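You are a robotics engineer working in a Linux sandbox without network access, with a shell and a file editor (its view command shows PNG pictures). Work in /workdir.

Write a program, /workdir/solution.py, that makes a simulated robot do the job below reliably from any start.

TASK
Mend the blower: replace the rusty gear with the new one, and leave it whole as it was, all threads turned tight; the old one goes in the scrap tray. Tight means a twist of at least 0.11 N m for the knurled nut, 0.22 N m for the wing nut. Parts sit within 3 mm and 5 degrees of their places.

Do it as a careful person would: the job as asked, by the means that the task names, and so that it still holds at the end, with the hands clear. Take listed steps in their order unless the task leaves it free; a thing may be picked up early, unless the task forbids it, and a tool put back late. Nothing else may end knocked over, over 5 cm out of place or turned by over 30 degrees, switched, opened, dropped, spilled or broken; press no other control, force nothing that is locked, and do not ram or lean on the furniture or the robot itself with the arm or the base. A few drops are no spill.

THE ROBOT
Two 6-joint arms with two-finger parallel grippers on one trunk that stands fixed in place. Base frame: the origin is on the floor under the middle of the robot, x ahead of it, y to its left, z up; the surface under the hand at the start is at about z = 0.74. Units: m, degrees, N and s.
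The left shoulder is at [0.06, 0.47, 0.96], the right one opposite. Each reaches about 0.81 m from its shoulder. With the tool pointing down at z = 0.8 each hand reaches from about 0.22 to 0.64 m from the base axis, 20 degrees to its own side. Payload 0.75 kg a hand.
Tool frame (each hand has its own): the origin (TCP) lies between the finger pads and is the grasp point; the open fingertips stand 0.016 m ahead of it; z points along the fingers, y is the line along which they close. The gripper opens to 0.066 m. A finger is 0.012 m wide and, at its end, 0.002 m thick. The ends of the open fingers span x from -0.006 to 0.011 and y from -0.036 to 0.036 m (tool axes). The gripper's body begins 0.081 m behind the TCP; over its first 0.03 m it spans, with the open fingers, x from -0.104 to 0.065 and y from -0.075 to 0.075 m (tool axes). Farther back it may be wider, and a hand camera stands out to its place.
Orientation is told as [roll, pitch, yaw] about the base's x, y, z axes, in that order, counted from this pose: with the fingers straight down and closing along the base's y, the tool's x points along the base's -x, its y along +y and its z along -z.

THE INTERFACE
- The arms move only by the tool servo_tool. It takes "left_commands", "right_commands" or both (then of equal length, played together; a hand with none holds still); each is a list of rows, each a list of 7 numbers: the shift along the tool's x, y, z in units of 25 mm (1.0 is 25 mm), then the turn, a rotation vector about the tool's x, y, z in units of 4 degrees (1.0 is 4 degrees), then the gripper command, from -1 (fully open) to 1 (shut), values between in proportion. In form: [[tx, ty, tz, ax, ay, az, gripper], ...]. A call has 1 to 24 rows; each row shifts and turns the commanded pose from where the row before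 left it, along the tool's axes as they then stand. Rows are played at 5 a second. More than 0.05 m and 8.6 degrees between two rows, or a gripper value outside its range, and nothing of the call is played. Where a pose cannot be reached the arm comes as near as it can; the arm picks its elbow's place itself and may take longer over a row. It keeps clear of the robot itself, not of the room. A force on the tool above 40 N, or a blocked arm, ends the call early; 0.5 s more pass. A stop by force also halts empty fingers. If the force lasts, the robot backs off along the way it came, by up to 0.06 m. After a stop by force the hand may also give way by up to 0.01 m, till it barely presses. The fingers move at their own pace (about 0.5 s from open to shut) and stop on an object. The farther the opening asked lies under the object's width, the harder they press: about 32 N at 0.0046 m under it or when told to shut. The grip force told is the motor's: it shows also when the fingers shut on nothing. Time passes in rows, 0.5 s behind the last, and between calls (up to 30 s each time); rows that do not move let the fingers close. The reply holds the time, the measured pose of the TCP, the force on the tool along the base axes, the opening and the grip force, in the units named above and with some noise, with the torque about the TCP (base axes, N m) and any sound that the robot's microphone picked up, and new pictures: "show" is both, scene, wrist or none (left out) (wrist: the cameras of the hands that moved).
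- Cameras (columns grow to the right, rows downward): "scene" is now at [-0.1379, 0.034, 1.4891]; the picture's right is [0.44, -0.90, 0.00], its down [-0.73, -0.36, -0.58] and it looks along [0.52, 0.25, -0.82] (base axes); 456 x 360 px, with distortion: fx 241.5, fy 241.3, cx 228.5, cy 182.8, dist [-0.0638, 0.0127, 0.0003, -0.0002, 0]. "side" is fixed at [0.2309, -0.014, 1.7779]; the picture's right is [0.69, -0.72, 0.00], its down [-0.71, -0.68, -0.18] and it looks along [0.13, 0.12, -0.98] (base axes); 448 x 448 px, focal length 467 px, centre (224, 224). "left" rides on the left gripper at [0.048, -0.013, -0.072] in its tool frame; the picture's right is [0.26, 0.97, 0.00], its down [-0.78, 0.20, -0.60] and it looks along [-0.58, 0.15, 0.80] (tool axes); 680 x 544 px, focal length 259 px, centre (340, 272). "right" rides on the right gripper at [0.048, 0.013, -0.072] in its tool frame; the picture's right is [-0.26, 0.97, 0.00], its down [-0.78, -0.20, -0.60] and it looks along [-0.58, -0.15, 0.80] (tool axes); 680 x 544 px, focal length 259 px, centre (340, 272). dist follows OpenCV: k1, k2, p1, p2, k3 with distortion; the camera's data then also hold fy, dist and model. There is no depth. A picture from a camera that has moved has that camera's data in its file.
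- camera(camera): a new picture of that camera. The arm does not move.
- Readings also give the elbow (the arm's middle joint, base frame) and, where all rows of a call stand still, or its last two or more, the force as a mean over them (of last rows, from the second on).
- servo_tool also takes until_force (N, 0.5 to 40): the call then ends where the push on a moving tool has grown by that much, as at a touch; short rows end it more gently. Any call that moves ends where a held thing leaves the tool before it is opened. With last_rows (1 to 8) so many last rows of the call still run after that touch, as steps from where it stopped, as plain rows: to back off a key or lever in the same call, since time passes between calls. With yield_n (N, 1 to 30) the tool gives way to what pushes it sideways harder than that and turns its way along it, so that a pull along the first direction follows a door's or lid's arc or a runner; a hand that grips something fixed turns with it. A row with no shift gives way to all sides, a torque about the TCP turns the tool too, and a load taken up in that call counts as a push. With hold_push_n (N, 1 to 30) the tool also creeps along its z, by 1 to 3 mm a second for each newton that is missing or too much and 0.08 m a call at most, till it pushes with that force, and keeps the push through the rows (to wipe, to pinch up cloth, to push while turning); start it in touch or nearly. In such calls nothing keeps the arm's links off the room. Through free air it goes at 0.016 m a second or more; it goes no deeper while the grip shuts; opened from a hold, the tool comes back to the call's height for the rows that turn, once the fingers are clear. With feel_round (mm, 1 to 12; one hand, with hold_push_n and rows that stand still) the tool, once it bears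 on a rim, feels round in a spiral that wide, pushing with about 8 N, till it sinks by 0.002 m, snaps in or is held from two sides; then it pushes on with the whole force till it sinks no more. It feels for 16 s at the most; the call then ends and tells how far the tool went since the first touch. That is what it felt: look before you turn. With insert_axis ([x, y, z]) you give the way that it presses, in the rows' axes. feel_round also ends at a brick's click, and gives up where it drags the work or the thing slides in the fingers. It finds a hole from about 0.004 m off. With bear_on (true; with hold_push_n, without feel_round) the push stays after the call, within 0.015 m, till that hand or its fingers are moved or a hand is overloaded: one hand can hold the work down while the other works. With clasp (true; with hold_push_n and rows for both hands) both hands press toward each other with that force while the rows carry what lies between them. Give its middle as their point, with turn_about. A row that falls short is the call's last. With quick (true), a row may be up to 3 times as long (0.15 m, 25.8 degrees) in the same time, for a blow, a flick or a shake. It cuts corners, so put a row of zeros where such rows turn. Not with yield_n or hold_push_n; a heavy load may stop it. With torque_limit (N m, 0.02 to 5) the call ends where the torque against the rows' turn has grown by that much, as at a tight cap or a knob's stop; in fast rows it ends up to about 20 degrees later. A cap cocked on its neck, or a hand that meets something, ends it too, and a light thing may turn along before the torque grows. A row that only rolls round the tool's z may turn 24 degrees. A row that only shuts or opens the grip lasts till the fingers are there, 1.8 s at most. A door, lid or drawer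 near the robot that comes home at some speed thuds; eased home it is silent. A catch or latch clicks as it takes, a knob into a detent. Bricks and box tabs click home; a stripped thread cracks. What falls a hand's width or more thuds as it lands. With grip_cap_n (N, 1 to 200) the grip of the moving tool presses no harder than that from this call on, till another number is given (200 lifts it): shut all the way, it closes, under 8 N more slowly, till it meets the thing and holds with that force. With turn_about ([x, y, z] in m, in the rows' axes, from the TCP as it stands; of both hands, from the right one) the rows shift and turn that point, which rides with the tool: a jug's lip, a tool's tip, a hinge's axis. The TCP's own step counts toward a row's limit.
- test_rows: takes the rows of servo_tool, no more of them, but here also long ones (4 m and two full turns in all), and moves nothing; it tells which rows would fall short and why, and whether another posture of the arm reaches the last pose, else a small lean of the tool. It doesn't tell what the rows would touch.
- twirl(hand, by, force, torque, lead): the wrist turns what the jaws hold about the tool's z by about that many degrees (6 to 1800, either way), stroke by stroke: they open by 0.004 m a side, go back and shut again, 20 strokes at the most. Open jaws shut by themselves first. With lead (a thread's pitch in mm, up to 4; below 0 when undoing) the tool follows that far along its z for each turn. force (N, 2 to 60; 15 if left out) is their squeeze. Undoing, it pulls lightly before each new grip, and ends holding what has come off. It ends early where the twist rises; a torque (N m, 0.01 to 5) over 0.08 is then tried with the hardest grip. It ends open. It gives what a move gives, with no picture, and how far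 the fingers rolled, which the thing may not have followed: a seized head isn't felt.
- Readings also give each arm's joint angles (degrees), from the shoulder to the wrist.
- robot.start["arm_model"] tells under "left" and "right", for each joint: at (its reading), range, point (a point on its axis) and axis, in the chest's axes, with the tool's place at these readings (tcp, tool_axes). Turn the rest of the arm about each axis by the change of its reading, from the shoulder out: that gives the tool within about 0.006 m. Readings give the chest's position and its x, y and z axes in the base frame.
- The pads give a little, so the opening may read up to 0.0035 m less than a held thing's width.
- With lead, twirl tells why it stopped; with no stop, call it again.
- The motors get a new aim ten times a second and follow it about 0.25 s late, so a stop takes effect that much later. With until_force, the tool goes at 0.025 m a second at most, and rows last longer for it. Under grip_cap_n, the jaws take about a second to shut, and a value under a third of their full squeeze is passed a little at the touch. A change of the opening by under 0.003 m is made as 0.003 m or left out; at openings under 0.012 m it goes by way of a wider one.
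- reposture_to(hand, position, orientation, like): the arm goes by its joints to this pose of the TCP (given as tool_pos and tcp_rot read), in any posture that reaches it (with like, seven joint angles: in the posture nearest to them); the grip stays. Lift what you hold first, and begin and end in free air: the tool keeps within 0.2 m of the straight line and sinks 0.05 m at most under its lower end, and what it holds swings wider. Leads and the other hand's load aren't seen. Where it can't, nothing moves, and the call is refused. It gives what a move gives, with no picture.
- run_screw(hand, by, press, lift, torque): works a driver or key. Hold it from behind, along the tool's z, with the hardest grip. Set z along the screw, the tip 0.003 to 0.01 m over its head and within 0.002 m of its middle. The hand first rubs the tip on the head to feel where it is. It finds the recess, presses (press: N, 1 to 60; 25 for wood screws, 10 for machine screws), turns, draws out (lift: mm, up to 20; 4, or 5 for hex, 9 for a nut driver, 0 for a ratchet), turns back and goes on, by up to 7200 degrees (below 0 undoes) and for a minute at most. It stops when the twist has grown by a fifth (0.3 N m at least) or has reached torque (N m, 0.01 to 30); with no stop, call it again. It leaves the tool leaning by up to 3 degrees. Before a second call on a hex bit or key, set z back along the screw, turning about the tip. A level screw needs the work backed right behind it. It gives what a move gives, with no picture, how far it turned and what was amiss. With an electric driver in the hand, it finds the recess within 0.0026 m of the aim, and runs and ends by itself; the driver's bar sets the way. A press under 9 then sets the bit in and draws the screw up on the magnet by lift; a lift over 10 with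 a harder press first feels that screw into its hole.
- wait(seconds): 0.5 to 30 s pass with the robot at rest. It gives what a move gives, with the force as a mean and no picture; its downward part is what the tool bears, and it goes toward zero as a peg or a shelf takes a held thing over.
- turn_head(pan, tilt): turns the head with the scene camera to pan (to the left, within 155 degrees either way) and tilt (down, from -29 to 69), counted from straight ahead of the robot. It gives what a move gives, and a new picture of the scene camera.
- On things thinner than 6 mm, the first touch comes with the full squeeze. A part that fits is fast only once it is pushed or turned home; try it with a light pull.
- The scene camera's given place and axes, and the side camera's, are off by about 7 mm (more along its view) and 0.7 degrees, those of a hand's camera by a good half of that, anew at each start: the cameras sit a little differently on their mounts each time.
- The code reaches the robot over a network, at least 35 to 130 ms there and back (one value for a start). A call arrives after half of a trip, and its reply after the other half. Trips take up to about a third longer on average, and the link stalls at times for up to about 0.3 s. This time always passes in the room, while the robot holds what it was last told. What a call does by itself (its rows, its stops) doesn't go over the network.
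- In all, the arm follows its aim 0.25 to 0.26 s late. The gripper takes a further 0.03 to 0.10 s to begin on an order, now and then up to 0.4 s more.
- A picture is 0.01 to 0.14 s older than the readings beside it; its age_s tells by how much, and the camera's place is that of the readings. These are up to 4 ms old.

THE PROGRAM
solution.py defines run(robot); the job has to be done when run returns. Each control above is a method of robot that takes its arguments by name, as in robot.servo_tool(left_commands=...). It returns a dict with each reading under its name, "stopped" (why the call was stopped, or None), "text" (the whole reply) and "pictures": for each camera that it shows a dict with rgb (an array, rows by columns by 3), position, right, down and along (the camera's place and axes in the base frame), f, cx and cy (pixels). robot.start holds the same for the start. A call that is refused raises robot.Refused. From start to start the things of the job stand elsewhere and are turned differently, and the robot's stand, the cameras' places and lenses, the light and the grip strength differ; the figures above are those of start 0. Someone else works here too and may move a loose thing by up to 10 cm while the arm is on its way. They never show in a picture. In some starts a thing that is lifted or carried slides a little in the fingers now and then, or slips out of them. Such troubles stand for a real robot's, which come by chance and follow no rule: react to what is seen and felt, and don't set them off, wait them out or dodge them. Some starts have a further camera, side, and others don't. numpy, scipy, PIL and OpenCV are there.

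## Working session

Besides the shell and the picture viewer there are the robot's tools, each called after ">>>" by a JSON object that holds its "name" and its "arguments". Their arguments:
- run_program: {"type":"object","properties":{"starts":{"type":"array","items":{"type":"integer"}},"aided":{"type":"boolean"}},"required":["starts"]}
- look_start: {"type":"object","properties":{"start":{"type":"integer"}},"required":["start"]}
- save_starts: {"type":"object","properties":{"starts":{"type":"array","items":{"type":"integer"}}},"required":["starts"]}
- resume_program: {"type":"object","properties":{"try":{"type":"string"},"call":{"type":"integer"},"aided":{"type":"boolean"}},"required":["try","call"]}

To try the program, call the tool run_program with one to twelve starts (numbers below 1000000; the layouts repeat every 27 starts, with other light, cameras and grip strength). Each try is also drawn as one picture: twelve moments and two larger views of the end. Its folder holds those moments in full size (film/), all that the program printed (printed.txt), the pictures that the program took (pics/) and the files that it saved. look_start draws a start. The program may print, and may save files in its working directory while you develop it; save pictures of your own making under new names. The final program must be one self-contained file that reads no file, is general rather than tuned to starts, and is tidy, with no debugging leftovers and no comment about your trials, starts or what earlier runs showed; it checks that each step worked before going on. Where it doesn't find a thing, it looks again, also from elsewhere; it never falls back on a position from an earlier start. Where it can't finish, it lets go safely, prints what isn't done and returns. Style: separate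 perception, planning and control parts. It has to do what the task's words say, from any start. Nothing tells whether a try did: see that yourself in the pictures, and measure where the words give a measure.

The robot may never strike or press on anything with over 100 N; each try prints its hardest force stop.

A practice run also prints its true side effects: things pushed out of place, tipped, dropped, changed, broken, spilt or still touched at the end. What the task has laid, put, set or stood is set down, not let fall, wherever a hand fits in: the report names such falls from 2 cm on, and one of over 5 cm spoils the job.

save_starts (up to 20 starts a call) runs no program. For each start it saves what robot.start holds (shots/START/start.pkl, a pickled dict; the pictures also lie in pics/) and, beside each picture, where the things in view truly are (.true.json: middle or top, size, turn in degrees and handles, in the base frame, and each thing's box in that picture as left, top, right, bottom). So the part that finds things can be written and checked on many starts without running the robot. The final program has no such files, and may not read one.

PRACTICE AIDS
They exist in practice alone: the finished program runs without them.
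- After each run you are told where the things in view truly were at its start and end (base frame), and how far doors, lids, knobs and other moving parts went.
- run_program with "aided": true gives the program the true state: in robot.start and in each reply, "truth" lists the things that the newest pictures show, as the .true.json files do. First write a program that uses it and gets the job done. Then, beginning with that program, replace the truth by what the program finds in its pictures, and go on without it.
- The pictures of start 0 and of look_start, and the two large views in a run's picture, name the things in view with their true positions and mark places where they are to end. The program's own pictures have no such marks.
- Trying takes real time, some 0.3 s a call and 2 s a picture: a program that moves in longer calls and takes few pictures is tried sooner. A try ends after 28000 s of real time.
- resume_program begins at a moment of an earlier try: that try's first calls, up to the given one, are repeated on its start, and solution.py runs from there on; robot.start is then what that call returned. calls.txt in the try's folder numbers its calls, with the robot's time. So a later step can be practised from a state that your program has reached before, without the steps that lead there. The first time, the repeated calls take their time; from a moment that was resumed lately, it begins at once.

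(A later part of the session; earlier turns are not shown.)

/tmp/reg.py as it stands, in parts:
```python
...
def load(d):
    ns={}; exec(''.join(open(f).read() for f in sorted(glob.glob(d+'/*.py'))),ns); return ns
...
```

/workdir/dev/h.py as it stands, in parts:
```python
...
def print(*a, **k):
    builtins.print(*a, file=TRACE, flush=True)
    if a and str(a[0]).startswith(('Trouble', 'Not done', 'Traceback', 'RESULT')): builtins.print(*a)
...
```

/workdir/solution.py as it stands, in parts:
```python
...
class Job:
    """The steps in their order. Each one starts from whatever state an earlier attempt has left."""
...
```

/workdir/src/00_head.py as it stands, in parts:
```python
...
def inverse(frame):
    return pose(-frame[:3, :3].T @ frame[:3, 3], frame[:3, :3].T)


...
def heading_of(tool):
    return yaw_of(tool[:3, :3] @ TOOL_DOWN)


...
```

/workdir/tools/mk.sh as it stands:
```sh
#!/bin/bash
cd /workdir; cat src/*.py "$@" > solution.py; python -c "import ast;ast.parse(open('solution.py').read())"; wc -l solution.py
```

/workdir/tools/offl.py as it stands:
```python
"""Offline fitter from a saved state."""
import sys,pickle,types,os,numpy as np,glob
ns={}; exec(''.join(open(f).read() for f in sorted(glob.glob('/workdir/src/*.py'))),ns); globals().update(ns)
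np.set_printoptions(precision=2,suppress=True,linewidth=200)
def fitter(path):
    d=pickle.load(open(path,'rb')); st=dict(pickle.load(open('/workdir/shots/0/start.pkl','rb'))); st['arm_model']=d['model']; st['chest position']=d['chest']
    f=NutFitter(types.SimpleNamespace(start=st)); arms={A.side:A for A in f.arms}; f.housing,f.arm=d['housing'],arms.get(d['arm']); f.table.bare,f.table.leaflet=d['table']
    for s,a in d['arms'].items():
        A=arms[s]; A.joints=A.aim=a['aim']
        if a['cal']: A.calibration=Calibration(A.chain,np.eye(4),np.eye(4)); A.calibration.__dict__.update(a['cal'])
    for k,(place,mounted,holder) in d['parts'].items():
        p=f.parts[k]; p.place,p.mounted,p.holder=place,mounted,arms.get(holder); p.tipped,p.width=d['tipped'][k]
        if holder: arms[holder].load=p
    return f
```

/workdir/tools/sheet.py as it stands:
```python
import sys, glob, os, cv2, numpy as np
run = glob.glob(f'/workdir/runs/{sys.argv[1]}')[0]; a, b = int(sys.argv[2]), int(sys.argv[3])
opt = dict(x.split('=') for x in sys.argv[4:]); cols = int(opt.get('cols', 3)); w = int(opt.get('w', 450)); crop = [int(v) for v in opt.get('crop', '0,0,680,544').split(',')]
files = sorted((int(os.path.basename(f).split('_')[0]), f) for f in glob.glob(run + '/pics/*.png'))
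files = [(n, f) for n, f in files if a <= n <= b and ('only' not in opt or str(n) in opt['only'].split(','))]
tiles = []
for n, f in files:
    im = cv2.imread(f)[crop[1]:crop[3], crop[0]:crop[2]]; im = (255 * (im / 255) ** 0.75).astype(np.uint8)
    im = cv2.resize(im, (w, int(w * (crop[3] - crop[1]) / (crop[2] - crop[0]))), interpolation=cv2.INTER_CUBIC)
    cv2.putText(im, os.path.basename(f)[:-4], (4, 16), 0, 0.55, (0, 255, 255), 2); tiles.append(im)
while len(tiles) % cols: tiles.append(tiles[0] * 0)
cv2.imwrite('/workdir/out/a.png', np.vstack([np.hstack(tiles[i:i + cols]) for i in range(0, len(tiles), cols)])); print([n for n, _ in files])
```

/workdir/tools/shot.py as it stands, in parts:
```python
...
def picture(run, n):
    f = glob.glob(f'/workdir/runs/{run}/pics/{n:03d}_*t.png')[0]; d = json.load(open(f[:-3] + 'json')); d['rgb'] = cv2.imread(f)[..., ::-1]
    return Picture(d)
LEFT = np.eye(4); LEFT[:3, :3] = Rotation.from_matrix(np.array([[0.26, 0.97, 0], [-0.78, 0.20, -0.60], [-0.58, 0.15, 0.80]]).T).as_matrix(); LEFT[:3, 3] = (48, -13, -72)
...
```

View /workdir/out/a.png

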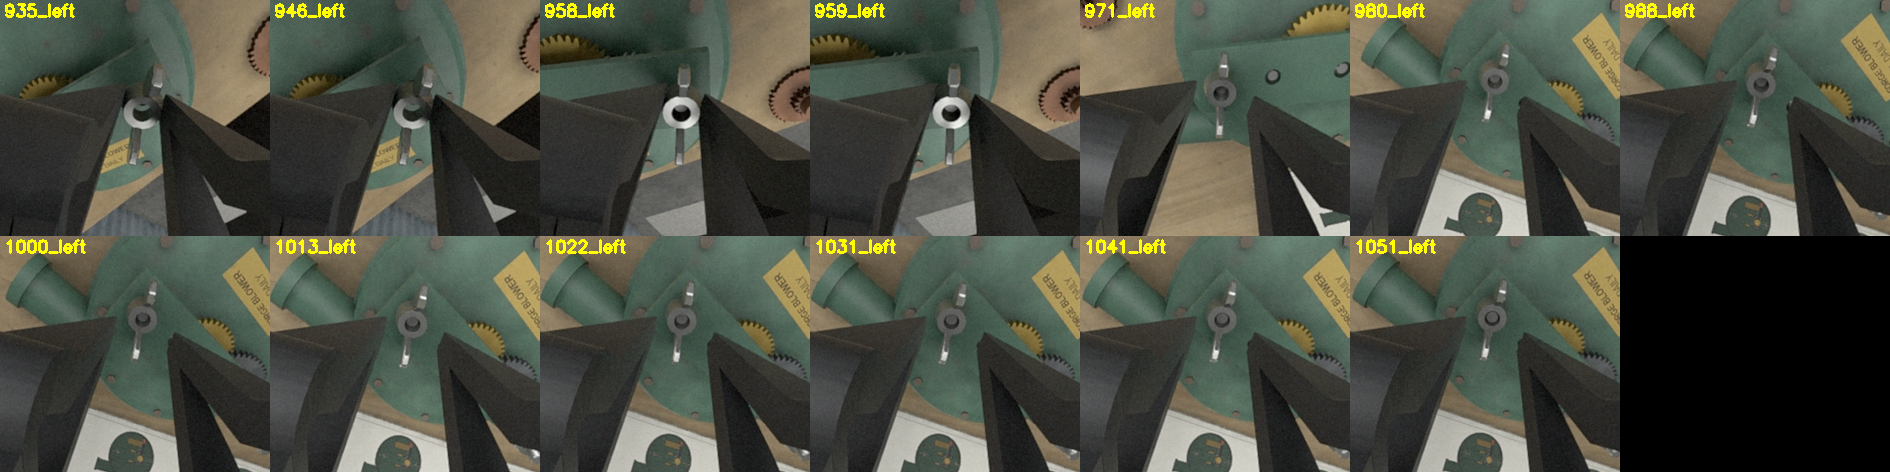

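```bash
cd /workdir && tools/mk.sh && awk 'length>124' solution.py; python - <<'EOF'
import solution, pickle, types
st=pickle.load(open('shots/2035/start.pkl','rb'))
j=solution.Job(types.SimpleNamespace(start=st)); print(j.fitter.hues)
EOF
```

```text
2409 solution.py
{'scene': array([-0.00083303, -0.19249487], dtype=float32), 'left': array([ 0.15693164, -0.27111745], dtype=float32), 'right': array([ 0.13806868, -0.26467562], dtype=float32)}
```

>>> {"name": "run_program", "arguments": {"starts": [2051,2035,4053,4055,4057,4062,4065,4068,4071,4073,4075,4060]}}

```text
start 2051: the program ran to its end; ended at 1608 s after 1296 calls; force stops 0; side effects: none; picture: runs/071_start2051/film.png
truly, at the start (base frame, m): blower housing middle [0.364, 0.016, 0.81], turned -86.0 degrees; new gear middle [0.505, 0.268, 0.757], turned 166.0 degrees; crank wheel middle [0.36, 0.075, 0.836], turned -86.0 degrees; gear bridge middle [0.362, 0.044, 0.83], turned -86.0 degrees; crank middle [0.322, 0.073, 0.886], turned -176.0 degrees; knurled nut middle [0.36, 0.075, 0.879], turned -86.0 degrees; wing nut middle [0.357, 0.121, 0.846], turned -86.0 degrees; wing nut middle [0.367, -0.034, 0.846], turned -86.0 degrees; rusty gear middle [0.362, 0.035, 0.808], turned -86.0 degrees; tray top [0.396, -0.236, 0.744], turned -82.0 degrees; scrap tray middle [0.396, -0.236, 0.754], turned -82.0 degrees; blower leaflet middle [0.654, -0.058, 0.873], turned -78.0 degrees
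truly, at the end (base frame, m): blower housing middle [0.364, 0.016, 0.81], turned -86.0 degrees; new gear middle [0.362, 0.035, 0.808], turned -67.0 degrees; crank wheel middle [0.36, 0.075, 0.836], turned -86.0 degrees; gear bridge middle [0.362, 0.043, 0.83], turned -86.0 degrees; crank middle [0.322, 0.072, 0.886], turned -176.0 degrees; knurled nut middle [0.36, 0.076, 0.879], turned 22.0 degrees; wing nut middle [0.357, 0.121, 0.846], turned 98.0 degrees; wing nut middle [0.367, -0.034, 0.846], turned 89.0 degrees; rusty gear middle [0.395, -0.238, 0.76], turned 97.0 degrees; tray top [0.396, -0.236, 0.744], turned -82.0 degrees; scrap tray middle [0.396, -0.236, 0.754], turned -82.0 degrees
Done: find the blower.
Done: take off the knurled nut.
Done: take off the crank.
Done: take off the inner wing nut.
Done: take off the outer wing nut.
Done: take off the gear bridge.
Done: take off the crank wheel.
Done: take off the rusty gear.
Done: put on the new gear.
Done: put on the crank wheel.
Done: put on the gear bridge.
Done: put on the outer wing nut.
Done: put on the inner wing nut.
Done: put on the crank.
Done: put on the knurled nut.
Done: check the crank.
Done: put the rusty gear in the scrap tray.
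Done: clear the hands.

start 2035: the program ran to its end; ended at 1952 s after 1443 calls; force stops 0; side effects: none; picture: runs/071_start2035/film.png
truly, at the start (base frame, m): blower housing middle [0.373, 0.236, 0.81], turned -120.0 degrees; new gear middle [0.301, 0.505, 0.757], turned 144.0 degrees; crank wheel middle [0.403, 0.288, 0.836], turned -120.0 degrees; gear bridge middle [0.387, 0.26, 0.83], turned -120.0 degrees; crank middle [0.37, 0.306, 0.886], turned 150.0 degrees; knurled nut middle [0.403, 0.288, 0.879], turned -120.0 degrees; wing nut middle [0.426, 0.328, 0.846], turned -120.0 degrees; wing nut middle [0.348, 0.192, 0.846], turned -120.0 degrees; rusty gear middle [0.383, 0.252, 0.808], turned -120.0 degrees; tray top [0.344, -0.089, 0.744], turned -72.0 degrees
truly, at the end (base frame, m): blower housing middle [0.373, 0.236, 0.81], turned -120.0 degrees; new gear middle [0.382, 0.253, 0.808], turned 155.0 degrees; crank wheel middle [0.403, 0.288, 0.836], turned -120.0 degrees; gear bridge middle [0.387, 0.26, 0.83], turned -120.0 degrees; crank middle [0.37, 0.307, 0.886], turned 149.0 degrees; knurled nut middle [0.403, 0.288, 0.879], turned -144.0 degrees; wing nut middle [0.426, 0.328, 0.846], turned 117.0 degrees; wing nut middle [0.348, 0.192, 0.846], turned 117.0 degrees; rusty gear middle [0.349, -0.086, 0.76], turned -177.0 degrees; tray top [0.344, -0.089, 0.744], turned -72.0 degrees
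Done: find the blower.
Done: take off the knurled nut.
Done: take off the crank.
Done: take off the inner wing nut.
Done: take off the outer wing nut.
Done: take off the gear bridge.
Done: take off the crank wheel.
Done: take off the rusty gear.
Trouble: the new gear is not where it was.
Trouble: the new gear cannot be made out in the fingers.
Trouble: the left arm was stopped on its way.
Trouble: the new gear slipped out of the fingers.
Done: put on the new gear.
Done: put on the crank wheel.
Done: put on the gear bridge.
Trouble: the left arm was stopped on its way.
Trouble: the outer wing nut slipped out of the fingers.
Done: put on the outer wing nut.
Done: put on the inner wing nut.
Done: put on the crank.
Done: put on the knurled nut.
Done: check the crank.
Done: put the rusty gear in the scrap tray.
Done: clear the hands.

start 4053: the program ran to its end; ended at 2066 s after 1593 calls; force stops 0; side effects: none; picture: runs/071_start4053/film.png
truly, at the start (base frame, m): blower housing middle [0.407, 0.087, 0.81], turned -84.0 degrees; new gear middle [0.577, 0.102, 0.757], turned 12.0 degrees; crank wheel middle [0.4, 0.147, 0.836], turned -84.0 degrees; gear bridge middle [0.404, 0.115, 0.83], turned -84.0 degrees; crank middle [0.363, 0.143, 0.886], turned -174.0 degrees; knurled nut middle [0.401, 0.147, 0.879], turned -84.0 degrees; wing nut middle [0.396, 0.192, 0.846], turned -84.0 degrees; wing nut middle [0.412, 0.037, 0.846], turned -84.0 degrees; rusty gear middle [0.405, 0.106, 0.808], turned -84.0 degrees; tray top [0.363, -0.248, 0.744], turned -99.0 degrees; scrap tray middle [0.363, -0.248, 0.754], turned -99.0 degrees; blower leaflet middle [0.798, 0.155, 0.873], turned -85.0 degrees
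truly, at the end (base frame, m): blower housing middle [0.407, 0.087, 0.81], turned -84.0 degrees; new gear middle [0.405, 0.106, 0.808], turned 135.0 degrees; crank wheel middle [0.401, 0.147, 0.836], turned -84.0 degrees; gear bridge middle [0.404, 0.115, 0.83], turned -84.0 degrees; crank middle [0.363, 0.143, 0.886], turned -175.0 degrees; knurled nut middle [0.4, 0.147, 0.879], turned 43.0 degrees; wing nut middle [0.395, 0.192, 0.846], turned 104.0 degrees; wing nut middle [0.412, 0.037, 0.846], turned 88.0 degrees; rusty gear middle [0.361, -0.246, 0.76], turned 142.0 degrees; tray top [0.363, -0.248, 0.744], turned -99.0 degrees; scrap tray middle [0.363, -0.248, 0.754], turned -99.0 degrees
Done: find the blower.
Done: take off the knurled nut.
Done: take off the crank.
Done: take off the inner wing nut.
Done: take off the outer wing nut.
Done: take off the gear bridge.
Done: take off the crank wheel.
Done: take off the rusty gear.
Done: put on the new gear.
Done: put on the crank wheel.
Trouble: the left arm was stopped on its way.
Trouble: the gear bridge slipped out of the fingers.
Trouble: the gear bridge has swung round in the fingers.
Done: put on the gear bridge.
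Done: put on the outer wing nut.
Done: put on the inner wing nut.
Done: put on the crank.
Done: put on the knurled nut.
Done: check the crank.
Done: put the rusty gear in the scrap tray.
Done: clear the hands.

start 4055: the program ran to its end; ended at 2556 s after 2099 calls; force stops 0; side effects: none; picture: runs/071_start4055/film.png
truly, at the start (base frame, m): blower housing middle [0.458, 0.094, 0.81], turned -86.0 degrees; new gear middle [0.49, 0.281, 0.757], turned 122.0 degrees; crank wheel middle [0.454, 0.154, 0.836], turned -86.0 degrees; gear bridge middle [0.456, 0.122, 0.83], turned -86.0 degrees; crank middle [0.416, 0.151, 0.886], turned -176.0 degrees; knurled nut middle [0.454, 0.154, 0.879], turned -86.0 degrees; wing nut middle [0.45, 0.2, 0.846], turned -86.0 degrees; wing nut middle [0.461, 0.044, 0.846], turned -86.0 degrees; rusty gear middle [0.456, 0.113, 0.808], turned -86.0 degrees; tray top [0.524, -0.208, 0.744], turned -116.0 degrees; scrap tray middle [0.524, -0.208, 0.754], turned -116.0 degrees; blower leaflet middle [0.739, 0.206, 0.873], turned -105.0 degrees
truly, at the end (base frame, m): blower housing middle [0.458, 0.094, 0.81], turned -86.0 degrees; new gear middle [0.456, 0.113, 0.808], turned -116.0 degrees; crank wheel middle [0.453, 0.154, 0.836], turned -85.0 degrees; gear bridge middle [0.456, 0.121, 0.83], turned -86.0 degrees; crank middle [0.416, 0.151, 0.886], turned -176.0 degrees; knurled nut middle [0.453, 0.154, 0.879], turned 119.0 degrees; wing nut middle [0.45, 0.2, 0.846], turned 106.0 degrees; wing nut middle [0.461, 0.044, 0.846], turned 91.0 degrees; rusty gear middle [0.522, -0.206, 0.76], turned -161.0 degrees; tray top [0.524, -0.208, 0.744], turned -116.0 degrees
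Done: find the blower.
Done: take off the knurled nut.
Done: take off the crank.
Done: take off the inner wing nut.
Done: take off the outer wing nut.
Done: take off the gear bridge.
Done: take off the crank wheel.
Done: take off the rusty gear.
Done: put on the new gear.
Done: put on the crank wheel.
Trouble: the gear bridge has swung round in the fingers.
Trouble: the gear bridge has swung round in the fingers.
Trouble: the gear bridge has swung round in the fingers.
Trouble: the gear bridge has swung round in the fingers.
Trouble: the gear bridge has swung round in the fingers.
Trouble: the gear bridge has swung round in the fingers.
Trouble: the gear bridge has swung round in the fingers.
Trouble: the gear bridge cannot be made out in the fingers.
Trouble: the gear bridge has swung round in the fingers.
Done: put on the gear bridge.
Trouble: the outer wing nut slipped out of the fingers.
Done: put on the outer wing nut.
Done: put on the inner wing nut.
Done: put on the crank.
Done: put on the knurled nut.
Done: check the crank.
Done: put the rusty gear in the scrap tray.
Done: clear the hands.

start 4057: the program ran to its end; ended at 1774 s after 1437 calls; force stops 0; side effects: none; picture: runs/071_start4057/film.png
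truly, at the start (base frame, m): blower housing middle [0.44, 0.034, 0.81], turned -95.0 degrees; new gear middle [0.49, 0.247, 0.757], turned -107.0 degrees; crank wheel middle [0.445, 0.094, 0.836], turned -95.0 degrees; gear bridge middle [0.443, 0.062, 0.83], turned -95.0 degrees; crank middle [0.408, 0.098, 0.886], turned 175.0 degrees; knurled nut middle [0.445, 0.094, 0.879], turned -95.0 degrees; wing nut middle [0.449, 0.14, 0.846], turned -95.0 degrees; wing nut middle [0.436, -0.015, 0.846], turned -95.0 degrees; rusty gear middle [0.442, 0.054, 0.808], turned -95.0 degrees; tray top [0.476, -0.242, 0.744], turned -79.0 degrees; scrap tray middle [0.476, -0.242, 0.754], turned -79.0 degrees; blower leaflet middle [0.708, 0.156, 0.873], turned -81.0 degrees
truly, at the end (base frame, m): blower housing middle [0.44, 0.035, 0.81], turned -95.0 degrees; new gear middle [0.442, 0.054, 0.808], turned -120.0 degrees; crank wheel middle [0.446, 0.094, 0.836], turned -96.0 degrees; gear bridge middle [0.443, 0.062, 0.83], turned -95.0 degrees; crank middle [0.408, 0.097, 0.886], turned 174.0 degrees; knurled nut middle [0.445, 0.094, 0.879], turned 73.0 degrees; wing nut middle [0.449, 0.14, 0.846], turned 102.0 degrees; wing nut middle [0.436, -0.015, 0.846], turned -174.0 degrees; rusty gear middle [0.473, -0.246, 0.76], turned -154.0 degrees; tray top [0.476, -0.242, 0.744], turned -79.0 degrees; scrap tray middle [0.476, -0.242, 0.754], turned -79.0 degrees
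Done: find the blower.
Done: take off the knurled nut.
Done: take off the crank.
Done: take off the inner wing nut.
Done: take off the outer wing nut.
Done: take off the gear bridge.
Done: take off the crank wheel.
Done: take off the rusty gear.
Done: put on the new gear.
Done: put on the crank wheel.
Done: put on the gear bridge.
Done: put on the outer wing nut.
Done: put on the inner wing nut.
Done: put on the crank.
Done: put on the knurled nut.
Done: check the crank.
Done: put the rusty gear in the scrap tray.
Done: clear the hands.

start 4062: the program ran to its end; ended at 1698 s after 1371 calls; force stops 0; side effects: none; picture: runs/071_start4062/film.png
truly, at the start (base frame, m): blower housing middle [0.431, 0.091, 0.81], turned -92.0 degrees; new gear middle [0.344, 0.308, 0.757], turned 155.0 degrees; crank wheel middle [0.433, 0.151, 0.836], turned -92.0 degrees; gear bridge middle [0.432, 0.119, 0.83], turned -92.0 degrees; crank middle [0.395, 0.152, 0.886], turned 178.0 degrees; knurled nut middle [0.433, 0.151, 0.879], turned -92.0 degrees; wing nut middle [0.435, 0.197, 0.846], turned -92.0 degrees; wing nut middle [0.429, 0.041, 0.846], turned -92.0 degrees; rusty gear middle [0.432, 0.11, 0.808], turned -92.0 degrees; tray top [0.428, -0.215, 0.744], turned -115.0 degrees; scrap tray middle [0.428, -0.215, 0.754], turned -115.0 degrees; blower leaflet middle [0.715, -0.052, 0.873], turned -93.0 degrees
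truly, at the end (base frame, m): blower housing middle [0.431, 0.091, 0.81], turned -92.0 degrees; new gear middle [0.432, 0.11, 0.808], turned -152.0 degrees; crank wheel middle [0.433, 0.151, 0.836], turned -93.0 degrees; gear bridge middle [0.432, 0.118, 0.83], turned -92.0 degrees; crank middle [0.395, 0.152, 0.886], turned 177.0 degrees; knurled nut middle [0.433, 0.151, 0.879], turned -140.0 degrees; wing nut middle [0.434, 0.197, 0.846], turned 100.0 degrees; wing nut middle [0.429, 0.041, 0.846], turned -92.0 degrees; rusty gear middle [0.424, -0.217, 0.76], turned 154.0 degrees; tray top [0.428, -0.215, 0.744], turned -115.0 degrees; scrap tray middle [0.428, -0.215, 0.754], turned -115.0 degrees
Done: find the blower.
Done: take off the knurled nut.
Done: take off the crank.
Done: take off the inner wing nut.
Done: take off the outer wing nut.
Done: take off the gear bridge.
Done: take off the crank wheel.
Done: take off the rusty gear.
Done: put on the new gear.
Done: put on the crank wheel.
Trouble: the left arm was stopped on its way.
Trouble: the gear bridge slipped out of the fingers.
Done: put on the gear bridge.
Done: put on the outer wing nut.
Done: put on the inner wing nut.
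Done: put on the crank.
Done: put on the knurled nut.
Done: check the crank.
Done: put the rusty gear in the scrap tray.
Done: clear the hands.

start 4065: the program ran to its end; ended at 1731 s after 1379 calls; force stops 0; side effects: none; picture: runs/071_start4065/film.png
truly, at the start (base frame, m): blower housing middle [0.407, 0.135, 0.81], turned -137.0 degrees; new gear middle [0.319, 0.451, 0.757], turned 25.0 degrees; crank wheel middle [0.451, 0.176, 0.836], turned -137.0 degrees; gear bridge middle [0.427, 0.154, 0.83], turned -137.0 degrees; crank middle [0.425, 0.204, 0.886], turned 133.0 degrees; knurled nut middle [0.451, 0.176, 0.879], turned -137.0 degrees; wing nut middle [0.484, 0.208, 0.846], turned -137.0 degrees; wing nut middle [0.371, 0.101, 0.846], turned -137.0 degrees; rusty gear middle [0.421, 0.148, 0.808], turned -137.0 degrees; tray top [0.311, -0.13, 0.744], turned -95.0 degrees; scrap tray middle [0.311, -0.13, 0.754], turned -95.0 degrees
truly, at the end (base frame, m): blower housing middle [0.407, 0.135, 0.81], turned -137.0 degrees; new gear middle [0.421, 0.149, 0.808], turned 13.0 degrees; crank wheel middle [0.451, 0.176, 0.836], turned -137.0 degrees; gear bridge middle [0.428, 0.154, 0.83], turned -137.0 degrees; crank middle [0.426, 0.204, 0.886], turned 132.0 degrees; knurled nut middle [0.451, 0.176, 0.879], turned 49.0 degrees; wing nut middle [0.484, 0.208, 0.846], turned 111.0 degrees; wing nut middle [0.371, 0.101, 0.846], turned -86.0 degrees; rusty gear middle [0.309, -0.131, 0.76], turned 160.0 degrees; tray top [0.311, -0.13, 0.744], turned -95.0 degrees
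Done: find the blower.
Done: take off the knurled nut.
Done: take off the crank.
Done: take off the inner wing nut.
Done: take off the outer wing nut.
Done: take off the gear bridge.
Done: take off the crank wheel.
Done: take off the rusty gear.
Done: put on the new gear.
Done: put on the crank wheel.
Done: put on the gear bridge.
Done: put on the outer wing nut.
Done: put on the inner wing nut.
Done: put on the crank.
Trouble: the knurled nut is not where it was.
Done: put on the knurled nut.
Done: check the crank.
Done: put the rusty gear in the scrap tray.
Done: clear the hands.

start 4068: the program ran to its end; ended at 1744 s after 1493 calls; force stops 0; side effects: none; picture: runs/071_start4068/film.png
truly, at the start (base frame, m): blower housing middle [0.468, 0.163, 0.81], turned -59.0 degrees; new gear middle [0.354, 0.397, 0.757], turned -22.0 degrees; crank wheel middle [0.437, 0.215, 0.836], turned -59.0 degrees; gear bridge middle [0.454, 0.187, 0.83], turned -59.0 degrees; crank middle [0.405, 0.195, 0.886], turned -149.0 degrees; knurled nut middle [0.437, 0.215, 0.879], turned -59.0 degrees; wing nut middle [0.414, 0.254, 0.846], turned -59.0 degrees; wing nut middle [0.493, 0.12, 0.846], turned -59.0 degrees; rusty gear middle [0.458, 0.18, 0.808], turned -59.0 degrees; tray top [0.336, -0.171, 0.744], turned -125.0 degrees; scrap tray middle [0.336, -0.171, 0.754], turned -125.0 degrees
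truly, at the end (base frame, m): blower housing middle [0.468, 0.163, 0.81], turned -59.0 degrees; new gear middle [0.458, 0.18, 0.808], turned -15.0 degrees; crank wheel middle [0.438, 0.215, 0.836], turned -60.0 degrees; gear bridge middle [0.454, 0.187, 0.83], turned -60.0 degrees; crank middle [0.405, 0.196, 0.886], turned -151.0 degrees; knurled nut middle [0.437, 0.215, 0.879], turned -37.0 degrees; wing nut middle [0.414, 0.254, 0.846], turned -73.0 degrees; wing nut middle [0.493, 0.12, 0.846], turned 99.0 degrees; rusty gear middle [0.337, -0.173, 0.76], turned -109.0 degrees; tray top [0.336, -0.171, 0.744], turned -125.0 degrees; scrap tray middle [0.336, -0.171, 0.754], turned -125.0 degrees
Done: find the blower.
Done: take off the knurled nut.
Done: take off the crank.
Done: take off the inner wing nut.
Done: take off the outer wing nut.
Done: take off the gear bridge.
Done: take off the crank wheel.
Done: take off the rusty gear.
Done: put on the new gear.
Done: put on the crank wheel.
Trouble: the gear bridge has swung round in the fingers.
Done: put on the gear bridge.
Done: put on the outer wing nut.
Done: put on the inner wing nut.
Done: put on the crank.
Done: put on the knurled nut.
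Done: check the crank.
Done: put the rusty gear in the scrap tray.
Done: clear the hands.

start 4071: the program ran to its end; ended at 514 s after 236 calls; force stops 0; side effects: none; picture: runs/071_start4071/film.png
truly, at the start (base frame, m): blower housing middle [0.425, 0.1, 0.81], turned -103.0 degrees; new gear middle [0.417, 0.307, 0.757], turned -177.0 degrees; crank wheel middle [0.439, 0.158, 0.836], turned -103.0 degrees; gear bridge middle [0.431, 0.127, 0.83], turned -103.0 degrees; crank middle [0.402, 0.167, 0.886], turned 167.0 degrees; knurled nut middle [0.439, 0.158, 0.879], turned -103.0 degrees; wing nut middle [0.449, 0.203, 0.846], turned -103.0 degrees; wing nut middle [0.413, 0.051, 0.846], turned -103.0 degrees; rusty gear middle [0.429, 0.119, 0.808], turned -103.0 degrees; tray top [0.364, -0.233, 0.744], turned -69.0 degrees; scrap tray middle [0.364, -0.233, 0.754], turned -69.0 degrees
truly, at the end (base frame, m): blower housing middle [0.425, 0.1, 0.81], turned -103.0 degrees; new gear middle [0.417, 0.307, 0.757], turned -177.0 degrees; crank wheel middle [0.439, 0.158, 0.836], turned -103.0 degrees; gear bridge middle [0.431, 0.127, 0.83], turned -103.0 degrees; crank middle [0.4, 0.168, 0.884], turned 167.0 degrees; knurled nut middle [0.42, 0.203, 0.801], turned 67.0 degrees; wing nut middle [0.449, 0.203, 0.846], turned -103.0 degrees; wing nut middle [0.413, 0.051, 0.846], turned -103.0 degrees; rusty gear middle [0.429, 0.119, 0.808], turned -103.0 degrees; tray top [0.364, -0.233, 0.744], turned -69.0 degrees; scrap tray middle [0.364, -0.233, 0.754], turned -69.0 degrees
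Done: find the blower.
Trouble: the left arm was stopped on its way.
Trouble: the knurled nut slipped out of the fingers.
Trouble: the knurled nut lies where the fingers cannot take it.
Trouble: the knurled nut lies where the fingers cannot take it.
Trouble: the knurled nut lies where the fingers cannot take it.
Trouble: the knurled nut lies where the fingers cannot take it.
Trouble: the knurled nut lies where the fingers cannot take it.
Trouble: the knurled nut lies where the fingers cannot take it.
Trouble: the knurled nut lies where the fingers cannot take it.
Trouble: the knurled nut lies where the fingers cannot take it.
Trouble: the knurled nut lies where the fingers cannot take it.
Trouble: the knurled nut lies where the fingers cannot take it.
Trouble: the knurled nut lies where the fingers cannot take it.
Trouble: the knurled nut lies where the fingers cannot take it.
Trouble: the knurled nut lies where the fingers cannot take it.
Not done: take off the knurled nut; take off the crank; take off the inner wing nut; take off the outer wing nut; take off the gear bridge; take off the crank wheel; take off the rusty gear; put on the new gear; put on the crank wheel; put on the gear bridge; put on the outer wing nut; put on the inner wing nut; put on the crank; put on the knurled nut; check the crank; put the rusty gear in the scrap tray; clear the hands.

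start 4073: the program ran to its end; ended at 1542 s after 1274 calls; force stops 0; side effects: none; picture: runs/071_start4073/film.png
truly, at the start (base frame, m): blower housing middle [0.376, 0.163, 0.81], turned -112.0 degrees; new gear middle [0.282, 0.413, 0.757], turned -76.0 degrees; crank wheel middle [0.398, 0.218, 0.836], turned -112.0 degrees; gear bridge middle [0.386, 0.189, 0.83], turned -112.0 degrees; crank middle [0.362, 0.232, 0.886], turned 158.0 degrees; knurled nut middle [0.398, 0.218, 0.879], turned -112.0 degrees; wing nut middle [0.415, 0.261, 0.846], turned -112.0 degrees; wing nut middle [0.357, 0.116, 0.846], turned -112.0 degrees; rusty gear middle [0.383, 0.181, 0.808], turned -112.0 degrees; tray top [0.354, -0.097, 0.744], turned -110.0 degrees
truly, at the end (base frame, m): blower housing middle [0.376, 0.163, 0.81], turned -112.0 degrees; new gear middle [0.383, 0.181, 0.808], turned -16.0 degrees; crank wheel middle [0.398, 0.218, 0.836], turned -111.0 degrees; gear bridge middle [0.386, 0.188, 0.83], turned -111.0 degrees; crank middle [0.362, 0.232, 0.886], turned 159.0 degrees; knurled nut middle [0.398, 0.218, 0.879], turned -176.0 degrees; wing nut middle [0.414, 0.261, 0.846], turned 103.0 degrees; wing nut middle [0.357, 0.116, 0.846], turned -91.0 degrees; rusty gear middle [0.349, -0.099, 0.76], turned 131.0 degrees; tray top [0.354, -0.097, 0.744], turned -110.0 degrees
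Done: find the blower.
Done: take off the knurled nut.
Done: take off the crank.
Done: take off the inner wing nut.
Done: take off the outer wing nut.
Done: take off the gear bridge.
Done: take off the crank wheel.
Done: take off the rusty gear.
Done: put on the new gear.
Done: put on the crank wheel.
Done: put on the gear bridge.
Done: put on the outer wing nut.
Done: put on the inner wing nut.
Done: put on the crank.
Done: put on the knurled nut.
Done: check the crank.
Done: put the rusty gear in the scrap tray.
Done: clear the hands.

start 4075: the program ran to its end; ended at 1663 s after 1327 calls; force stops 0; side effects: none; picture: runs/071_start4075/film.png
truly, at the start (base frame, m): blower housing middle [0.456, 0.096, 0.81], turned -99.0 degrees; new gear middle [0.533, 0.342, 0.757], turned -10.0 degrees; crank wheel middle [0.465, 0.156, 0.836], turned -99.0 degrees; gear bridge middle [0.46, 0.124, 0.83], turned -99.0 degrees; crank middle [0.428, 0.162, 0.886], turned 171.0 degrees; knurled nut middle [0.465, 0.156, 0.879], turned -99.0 degrees; wing nut middle [0.473, 0.201, 0.846], turned -99.0 degrees; wing nut middle [0.448, 0.047, 0.846], turned -99.0 degrees; rusty gear middle [0.459, 0.116, 0.808], turned -99.0 degrees; tray top [0.409, -0.222, 0.744], turned -97.0 degrees; scrap tray middle [0.409, -0.222, 0.754], turned -97.0 degrees
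truly, at the end (base frame, m): blower housing middle [0.456, 0.096, 0.81], turned -99.0 degrees; new gear middle [0.46, 0.116, 0.808], turned 86.0 degrees; crank wheel middle [0.466, 0.156, 0.836], turned -99.0 degrees; gear bridge middle [0.461, 0.124, 0.83], turned -99.0 degrees; crank middle [0.429, 0.162, 0.886], turned 171.0 degrees; knurled nut middle [0.466, 0.156, 0.88], turned 5.0 degrees; wing nut middle [0.473, 0.201, 0.846], turned 109.0 degrees; wing nut middle [0.448, 0.047, 0.846], turned -83.0 degrees; rusty gear middle [0.408, -0.224, 0.76], turned 98.0 degrees; tray top [0.409, -0.222, 0.744], turned -97.0 degrees; scrap tray middle [0.409, -0.222, 0.754], turned -97.0 degrees
Done: find the blower.
Done: take off the knurled nut.
Done: take off the crank.
Done: take off the inner wing nut.
Done: take off the outer wing nut.
Done: take off the gear bridge.
Done: take off the crank wheel.
Done: take off the rusty gear.
Done: put on the new gear.
Done: put on the crank wheel.
Done: put on the gear bridge.
Done: put on the outer wing nut.
Done: put on the inner wing nut.
Done: put on the crank.
Done: put on the knurled nut.
Done: check the crank.
Done: put the rusty gear in the scrap tray.
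Done: clear the hands.

start 4060: the program ran to its end; ended at 1589 s after 1343 calls; force stops 0; side effects: none; picture: runs/071_start4060/film.png
truly, at the start (base frame, m): blower housing middle [0.373, 0.236, 0.81], turned -120.0 degrees; new gear middle [0.301, 0.505, 0.757], turned 144.0 degrees; crank wheel middle [0.403, 0.288, 0.836], turned -120.0 degrees; gear bridge middle [0.387, 0.26, 0.83], turned -120.0 degrees; crank middle [0.37, 0.306, 0.886], turned 150.0 degrees; knurled nut middle [0.403, 0.288, 0.879], turned -120.0 degrees; wing nut middle [0.426, 0.328, 0.846], turned -120.0 degrees; wing nut middle [0.348, 0.192, 0.846], turned -120.0 degrees; rusty gear middle [0.383, 0.252, 0.808], turned -120.0 degrees; tray top [0.344, -0.089, 0.744], turned -72.0 degrees
truly, at the end (base frame, m): blower housing middle [0.373, 0.236, 0.81], turned -120.0 degrees; new gear middle [0.382, 0.253, 0.808], turned 80.0 degrees; crank wheel middle [0.403, 0.287, 0.836], turned -120.0 degrees; gear bridge middle [0.387, 0.259, 0.83], turned -120.0 degrees; crank middle [0.37, 0.307, 0.886], turned 149.0 degrees; knurled nut middle [0.403, 0.288, 0.88], turned -165.0 degrees; wing nut middle [0.425, 0.328, 0.846], turned 119.0 degrees; wing nut middle [0.348, 0.192, 0.846], turned 96.0 degrees; rusty gear middle [0.343, -0.088, 0.76], turned -147.0 degrees; tray top [0.344, -0.089, 0.744], turned -72.0 degrees
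Done: find the blower.
Done: take off the knurled nut.
Done: take off the crank.
Done: take off the inner wing nut.
Done: take off the outer wing nut.
Done: take off the gear bridge.
Done: take off the crank wheel.
Done: take off the rusty gear.
Done: put on the new gear.
Trouble: the crank wheel is not where it was.
Done: put on the crank wheel.
Done: put on the gear bridge.
Done: put on the outer wing nut.
Done: put on the inner wing nut.
Done: put on the crank.
Done: put on the knurled nut.
Done: check the crank.
Done: put the rusty gear in the scrap tray.
Done: clear the hands.
```

```bash
cd /workdir && cp solution.py old/solution_071.py && rm -rf old/src_w16 && cp -r src old/src_w16 && export PYTHONPATH=tools:$PYTHONPATH && python tools/sheet.py 071_start4071 95 140 cols=4 w=470
```

```text
[103, 113, 116, 121, 127, 130, 134, 140]
```

View /workdir/out/a.png

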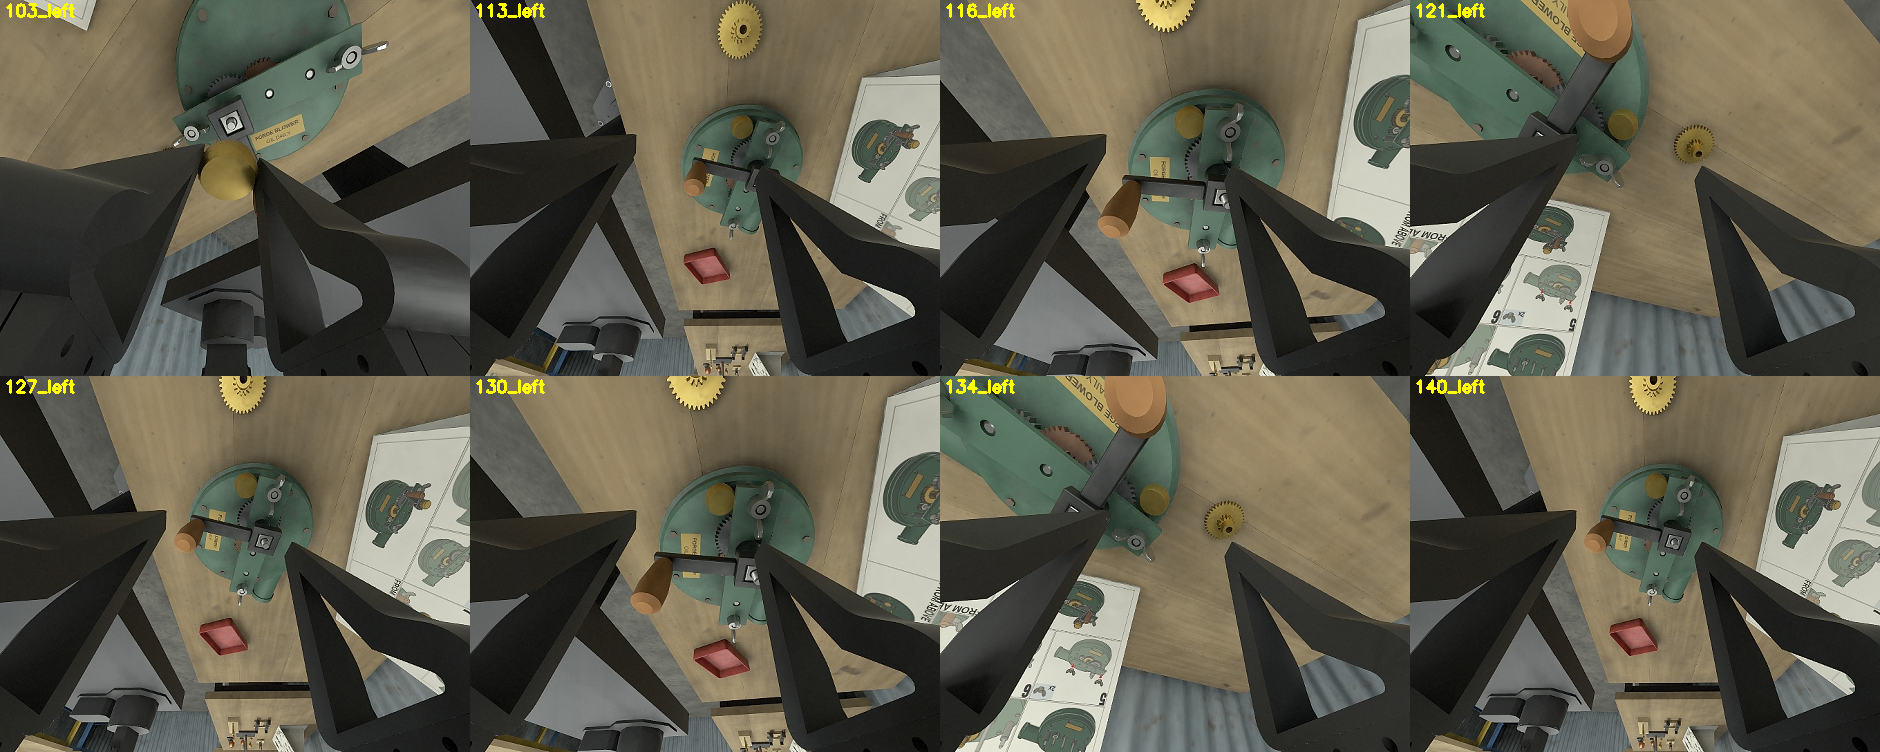

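```bash
cd /workdir && export PYTHONPATH=tools:$PYTHONPATH && python tools/sheet.py 071_start4055 800 1130 cols=8 w=240 crop=150,20,530,420
```

```text
[803, 808, 809, 825, 837, 844, 847, 850, 860, 865, 868, 874, 879, 881, 883, 885, 899, 904, 909, 915, 919, 922, 924, 930, 938, 941, 943, 953, 959, 965, 971, 976, 979, 981, 983, 985, 996, 1002, 1005, 1012, 1020, 1023, 1025, 1032, 1039, 1043, 1045, 1055, 1060, 1063, 1068, 1073, 1076, 1078, 1085, 1096, 1099, 1101, 1111, 1117, 1122, 1128]
```

View /workdir/out/a.png

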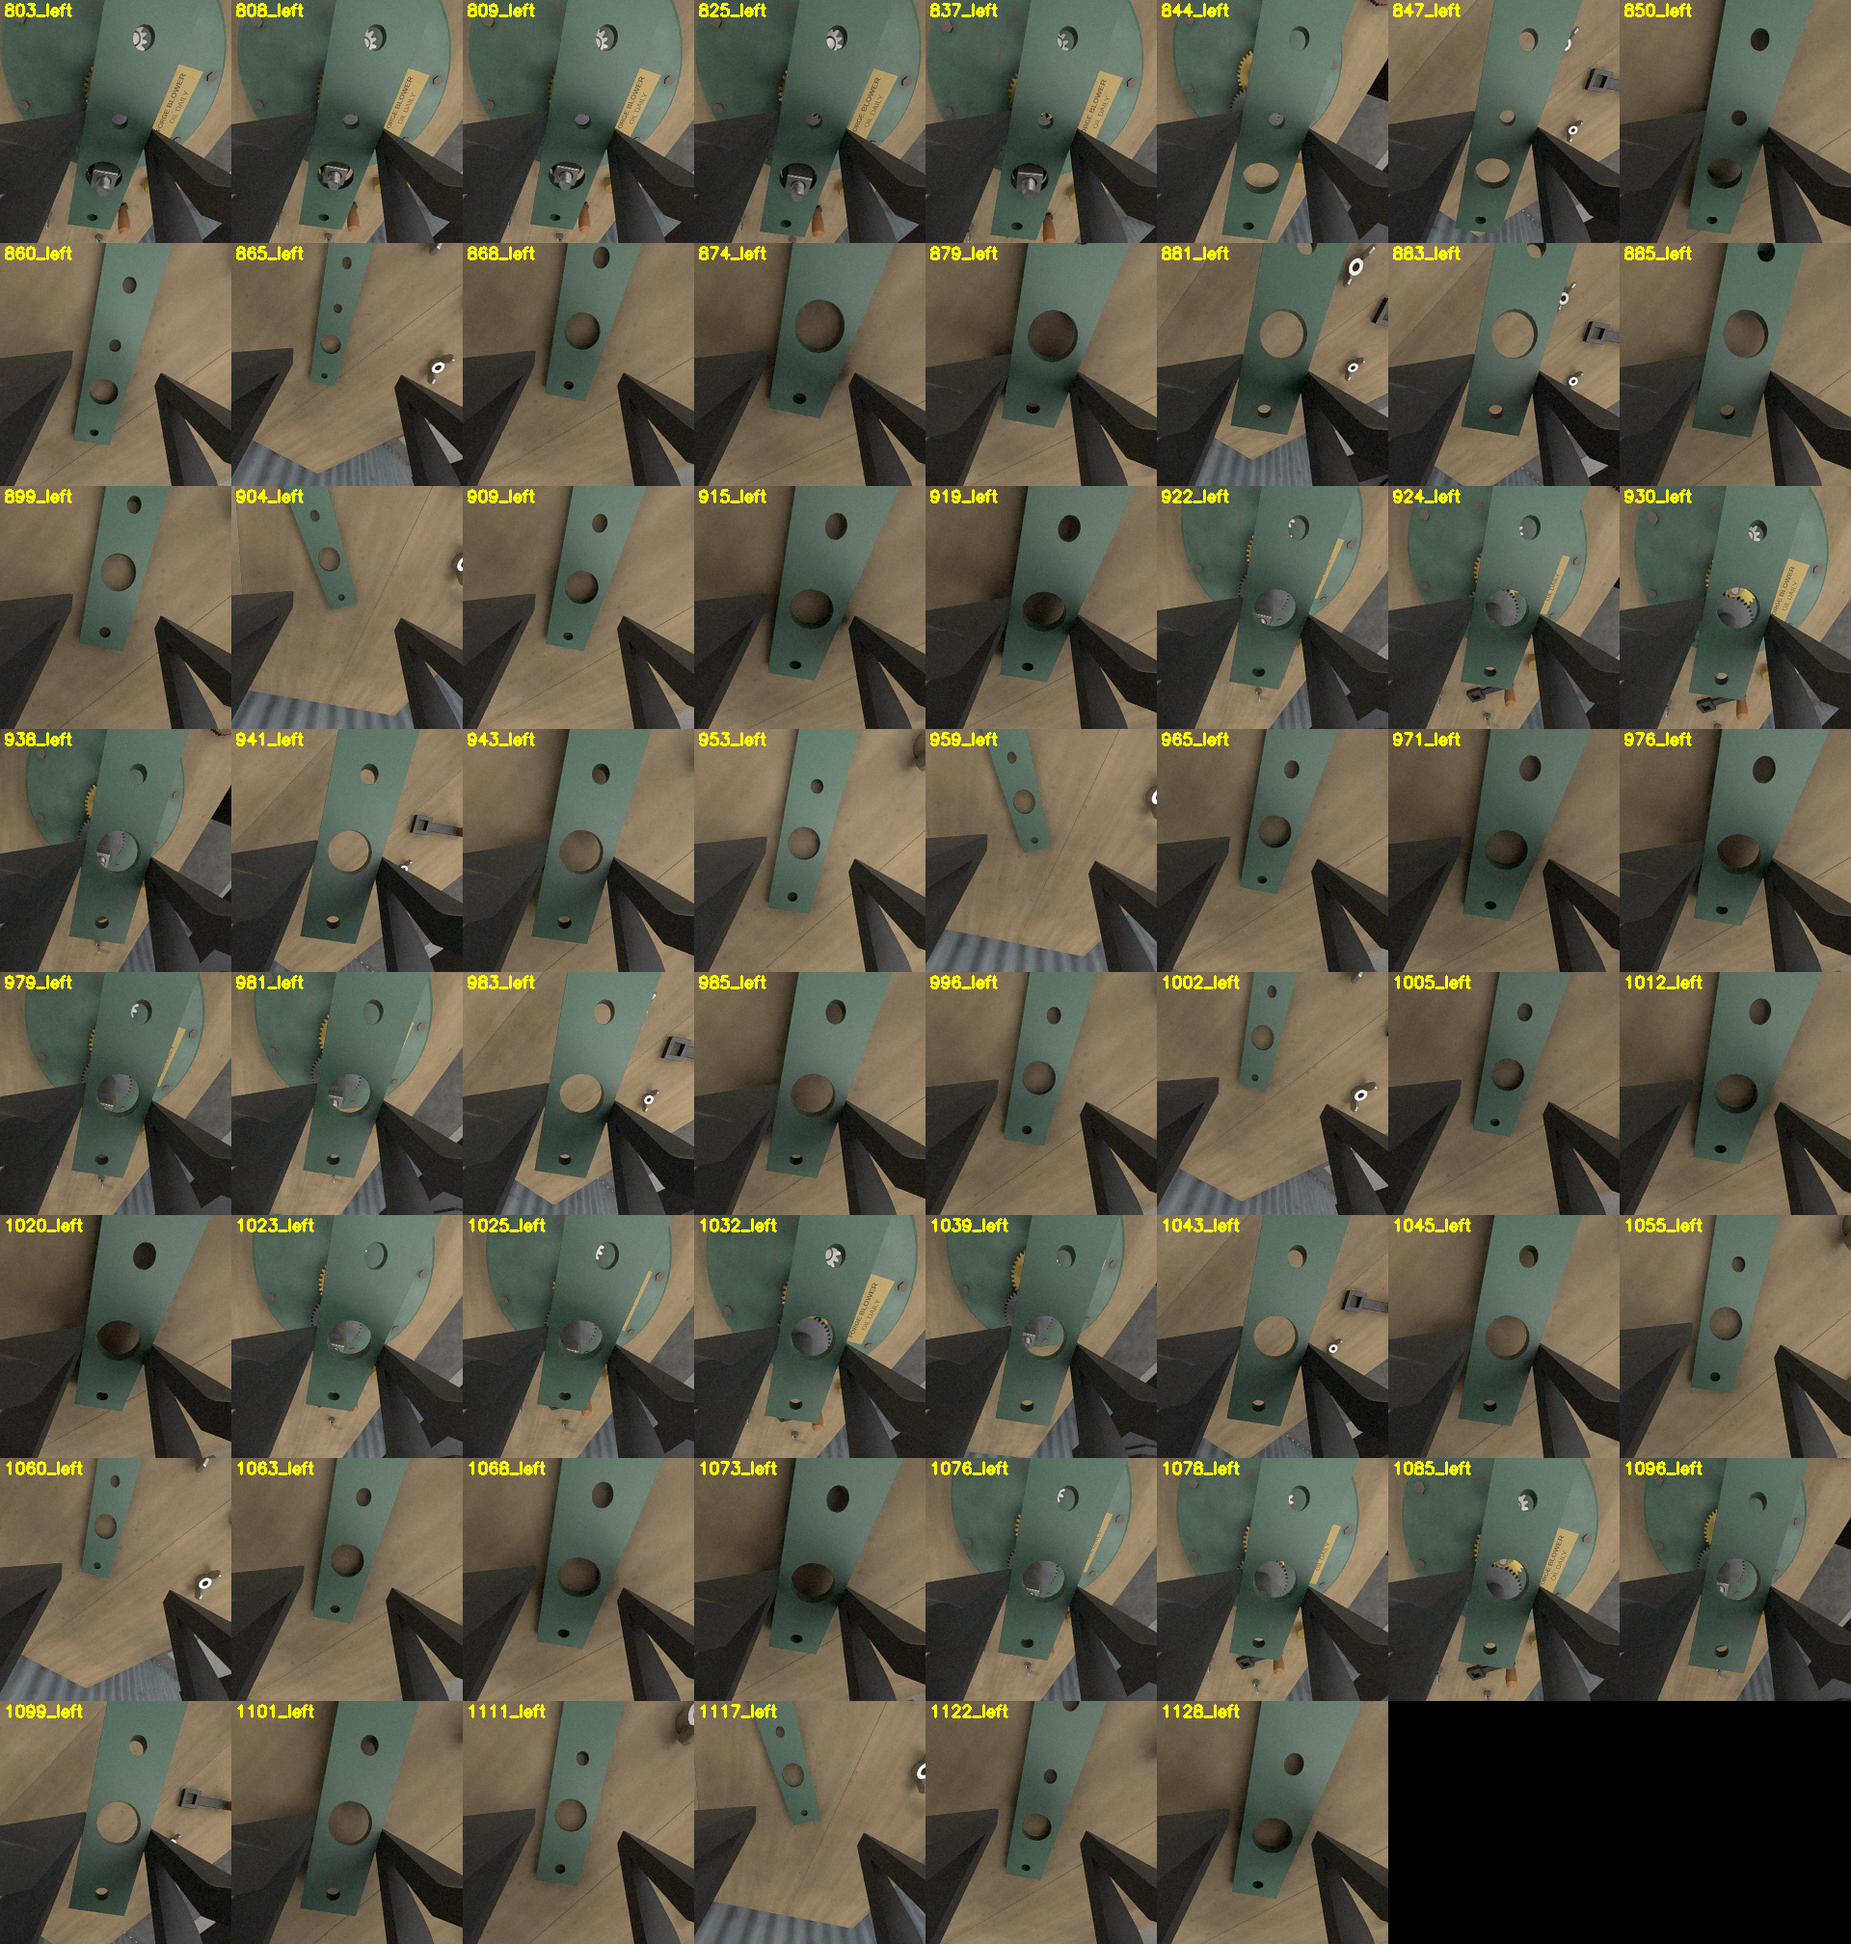

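```bash
cd /workdir && export PYTHONPATH=tools:$PYTHONPATH && python tools/sheet.py 071_start4055 850 904 cols=5 w=380; python - <<'EOF'
from shot import *
for n in (850,860,865,868,874,879,899,904,909,915):
    p=picture('071_start4055',n); T=p.told@inverse(LEFT); print(n,T[:3,3],'z',T[:3,2],'heading %.1f'%heading_of(T))
EOF
```

```text
[850, 860, 865, 868, 874, 879, 881, 883, 885, 899, 904]
850 [514.5  515.85 770.94] z [ 0.09 -0.12 -0.99] heading 123.6
860 [512.21 517.03 792.57] z [ 0.08 -0.12 -0.99] heading 123.6
865 [499.9  513.77 870.81] z [-0.    0.03 -1.  ] heading 124.3
868 [520.1  514.06 792.29] z [-0.    0.04 -1.  ] heading 123.9
874 [526.63 505.85 760.6 ] z [ 0.02  0.04 -1.  ] heading 124.5
879 [527.25 503.67 765.39] z [ 0.02  0.04 -1.  ] heading 124.2
899 [509.65 518.88 787.31] z [ 0.15 -0.2  -0.97] heading 122.7
904 [508.12 503.04 872.46] z [-0.01  0.03 -1.  ] heading 93.2
909 [526.61 503.17 793.54] z [-0.    0.03 -1.  ] heading 123.8
915 [526.33 501.48 758.48] z [-0.    0.03 -1.  ] heading 123.4
```

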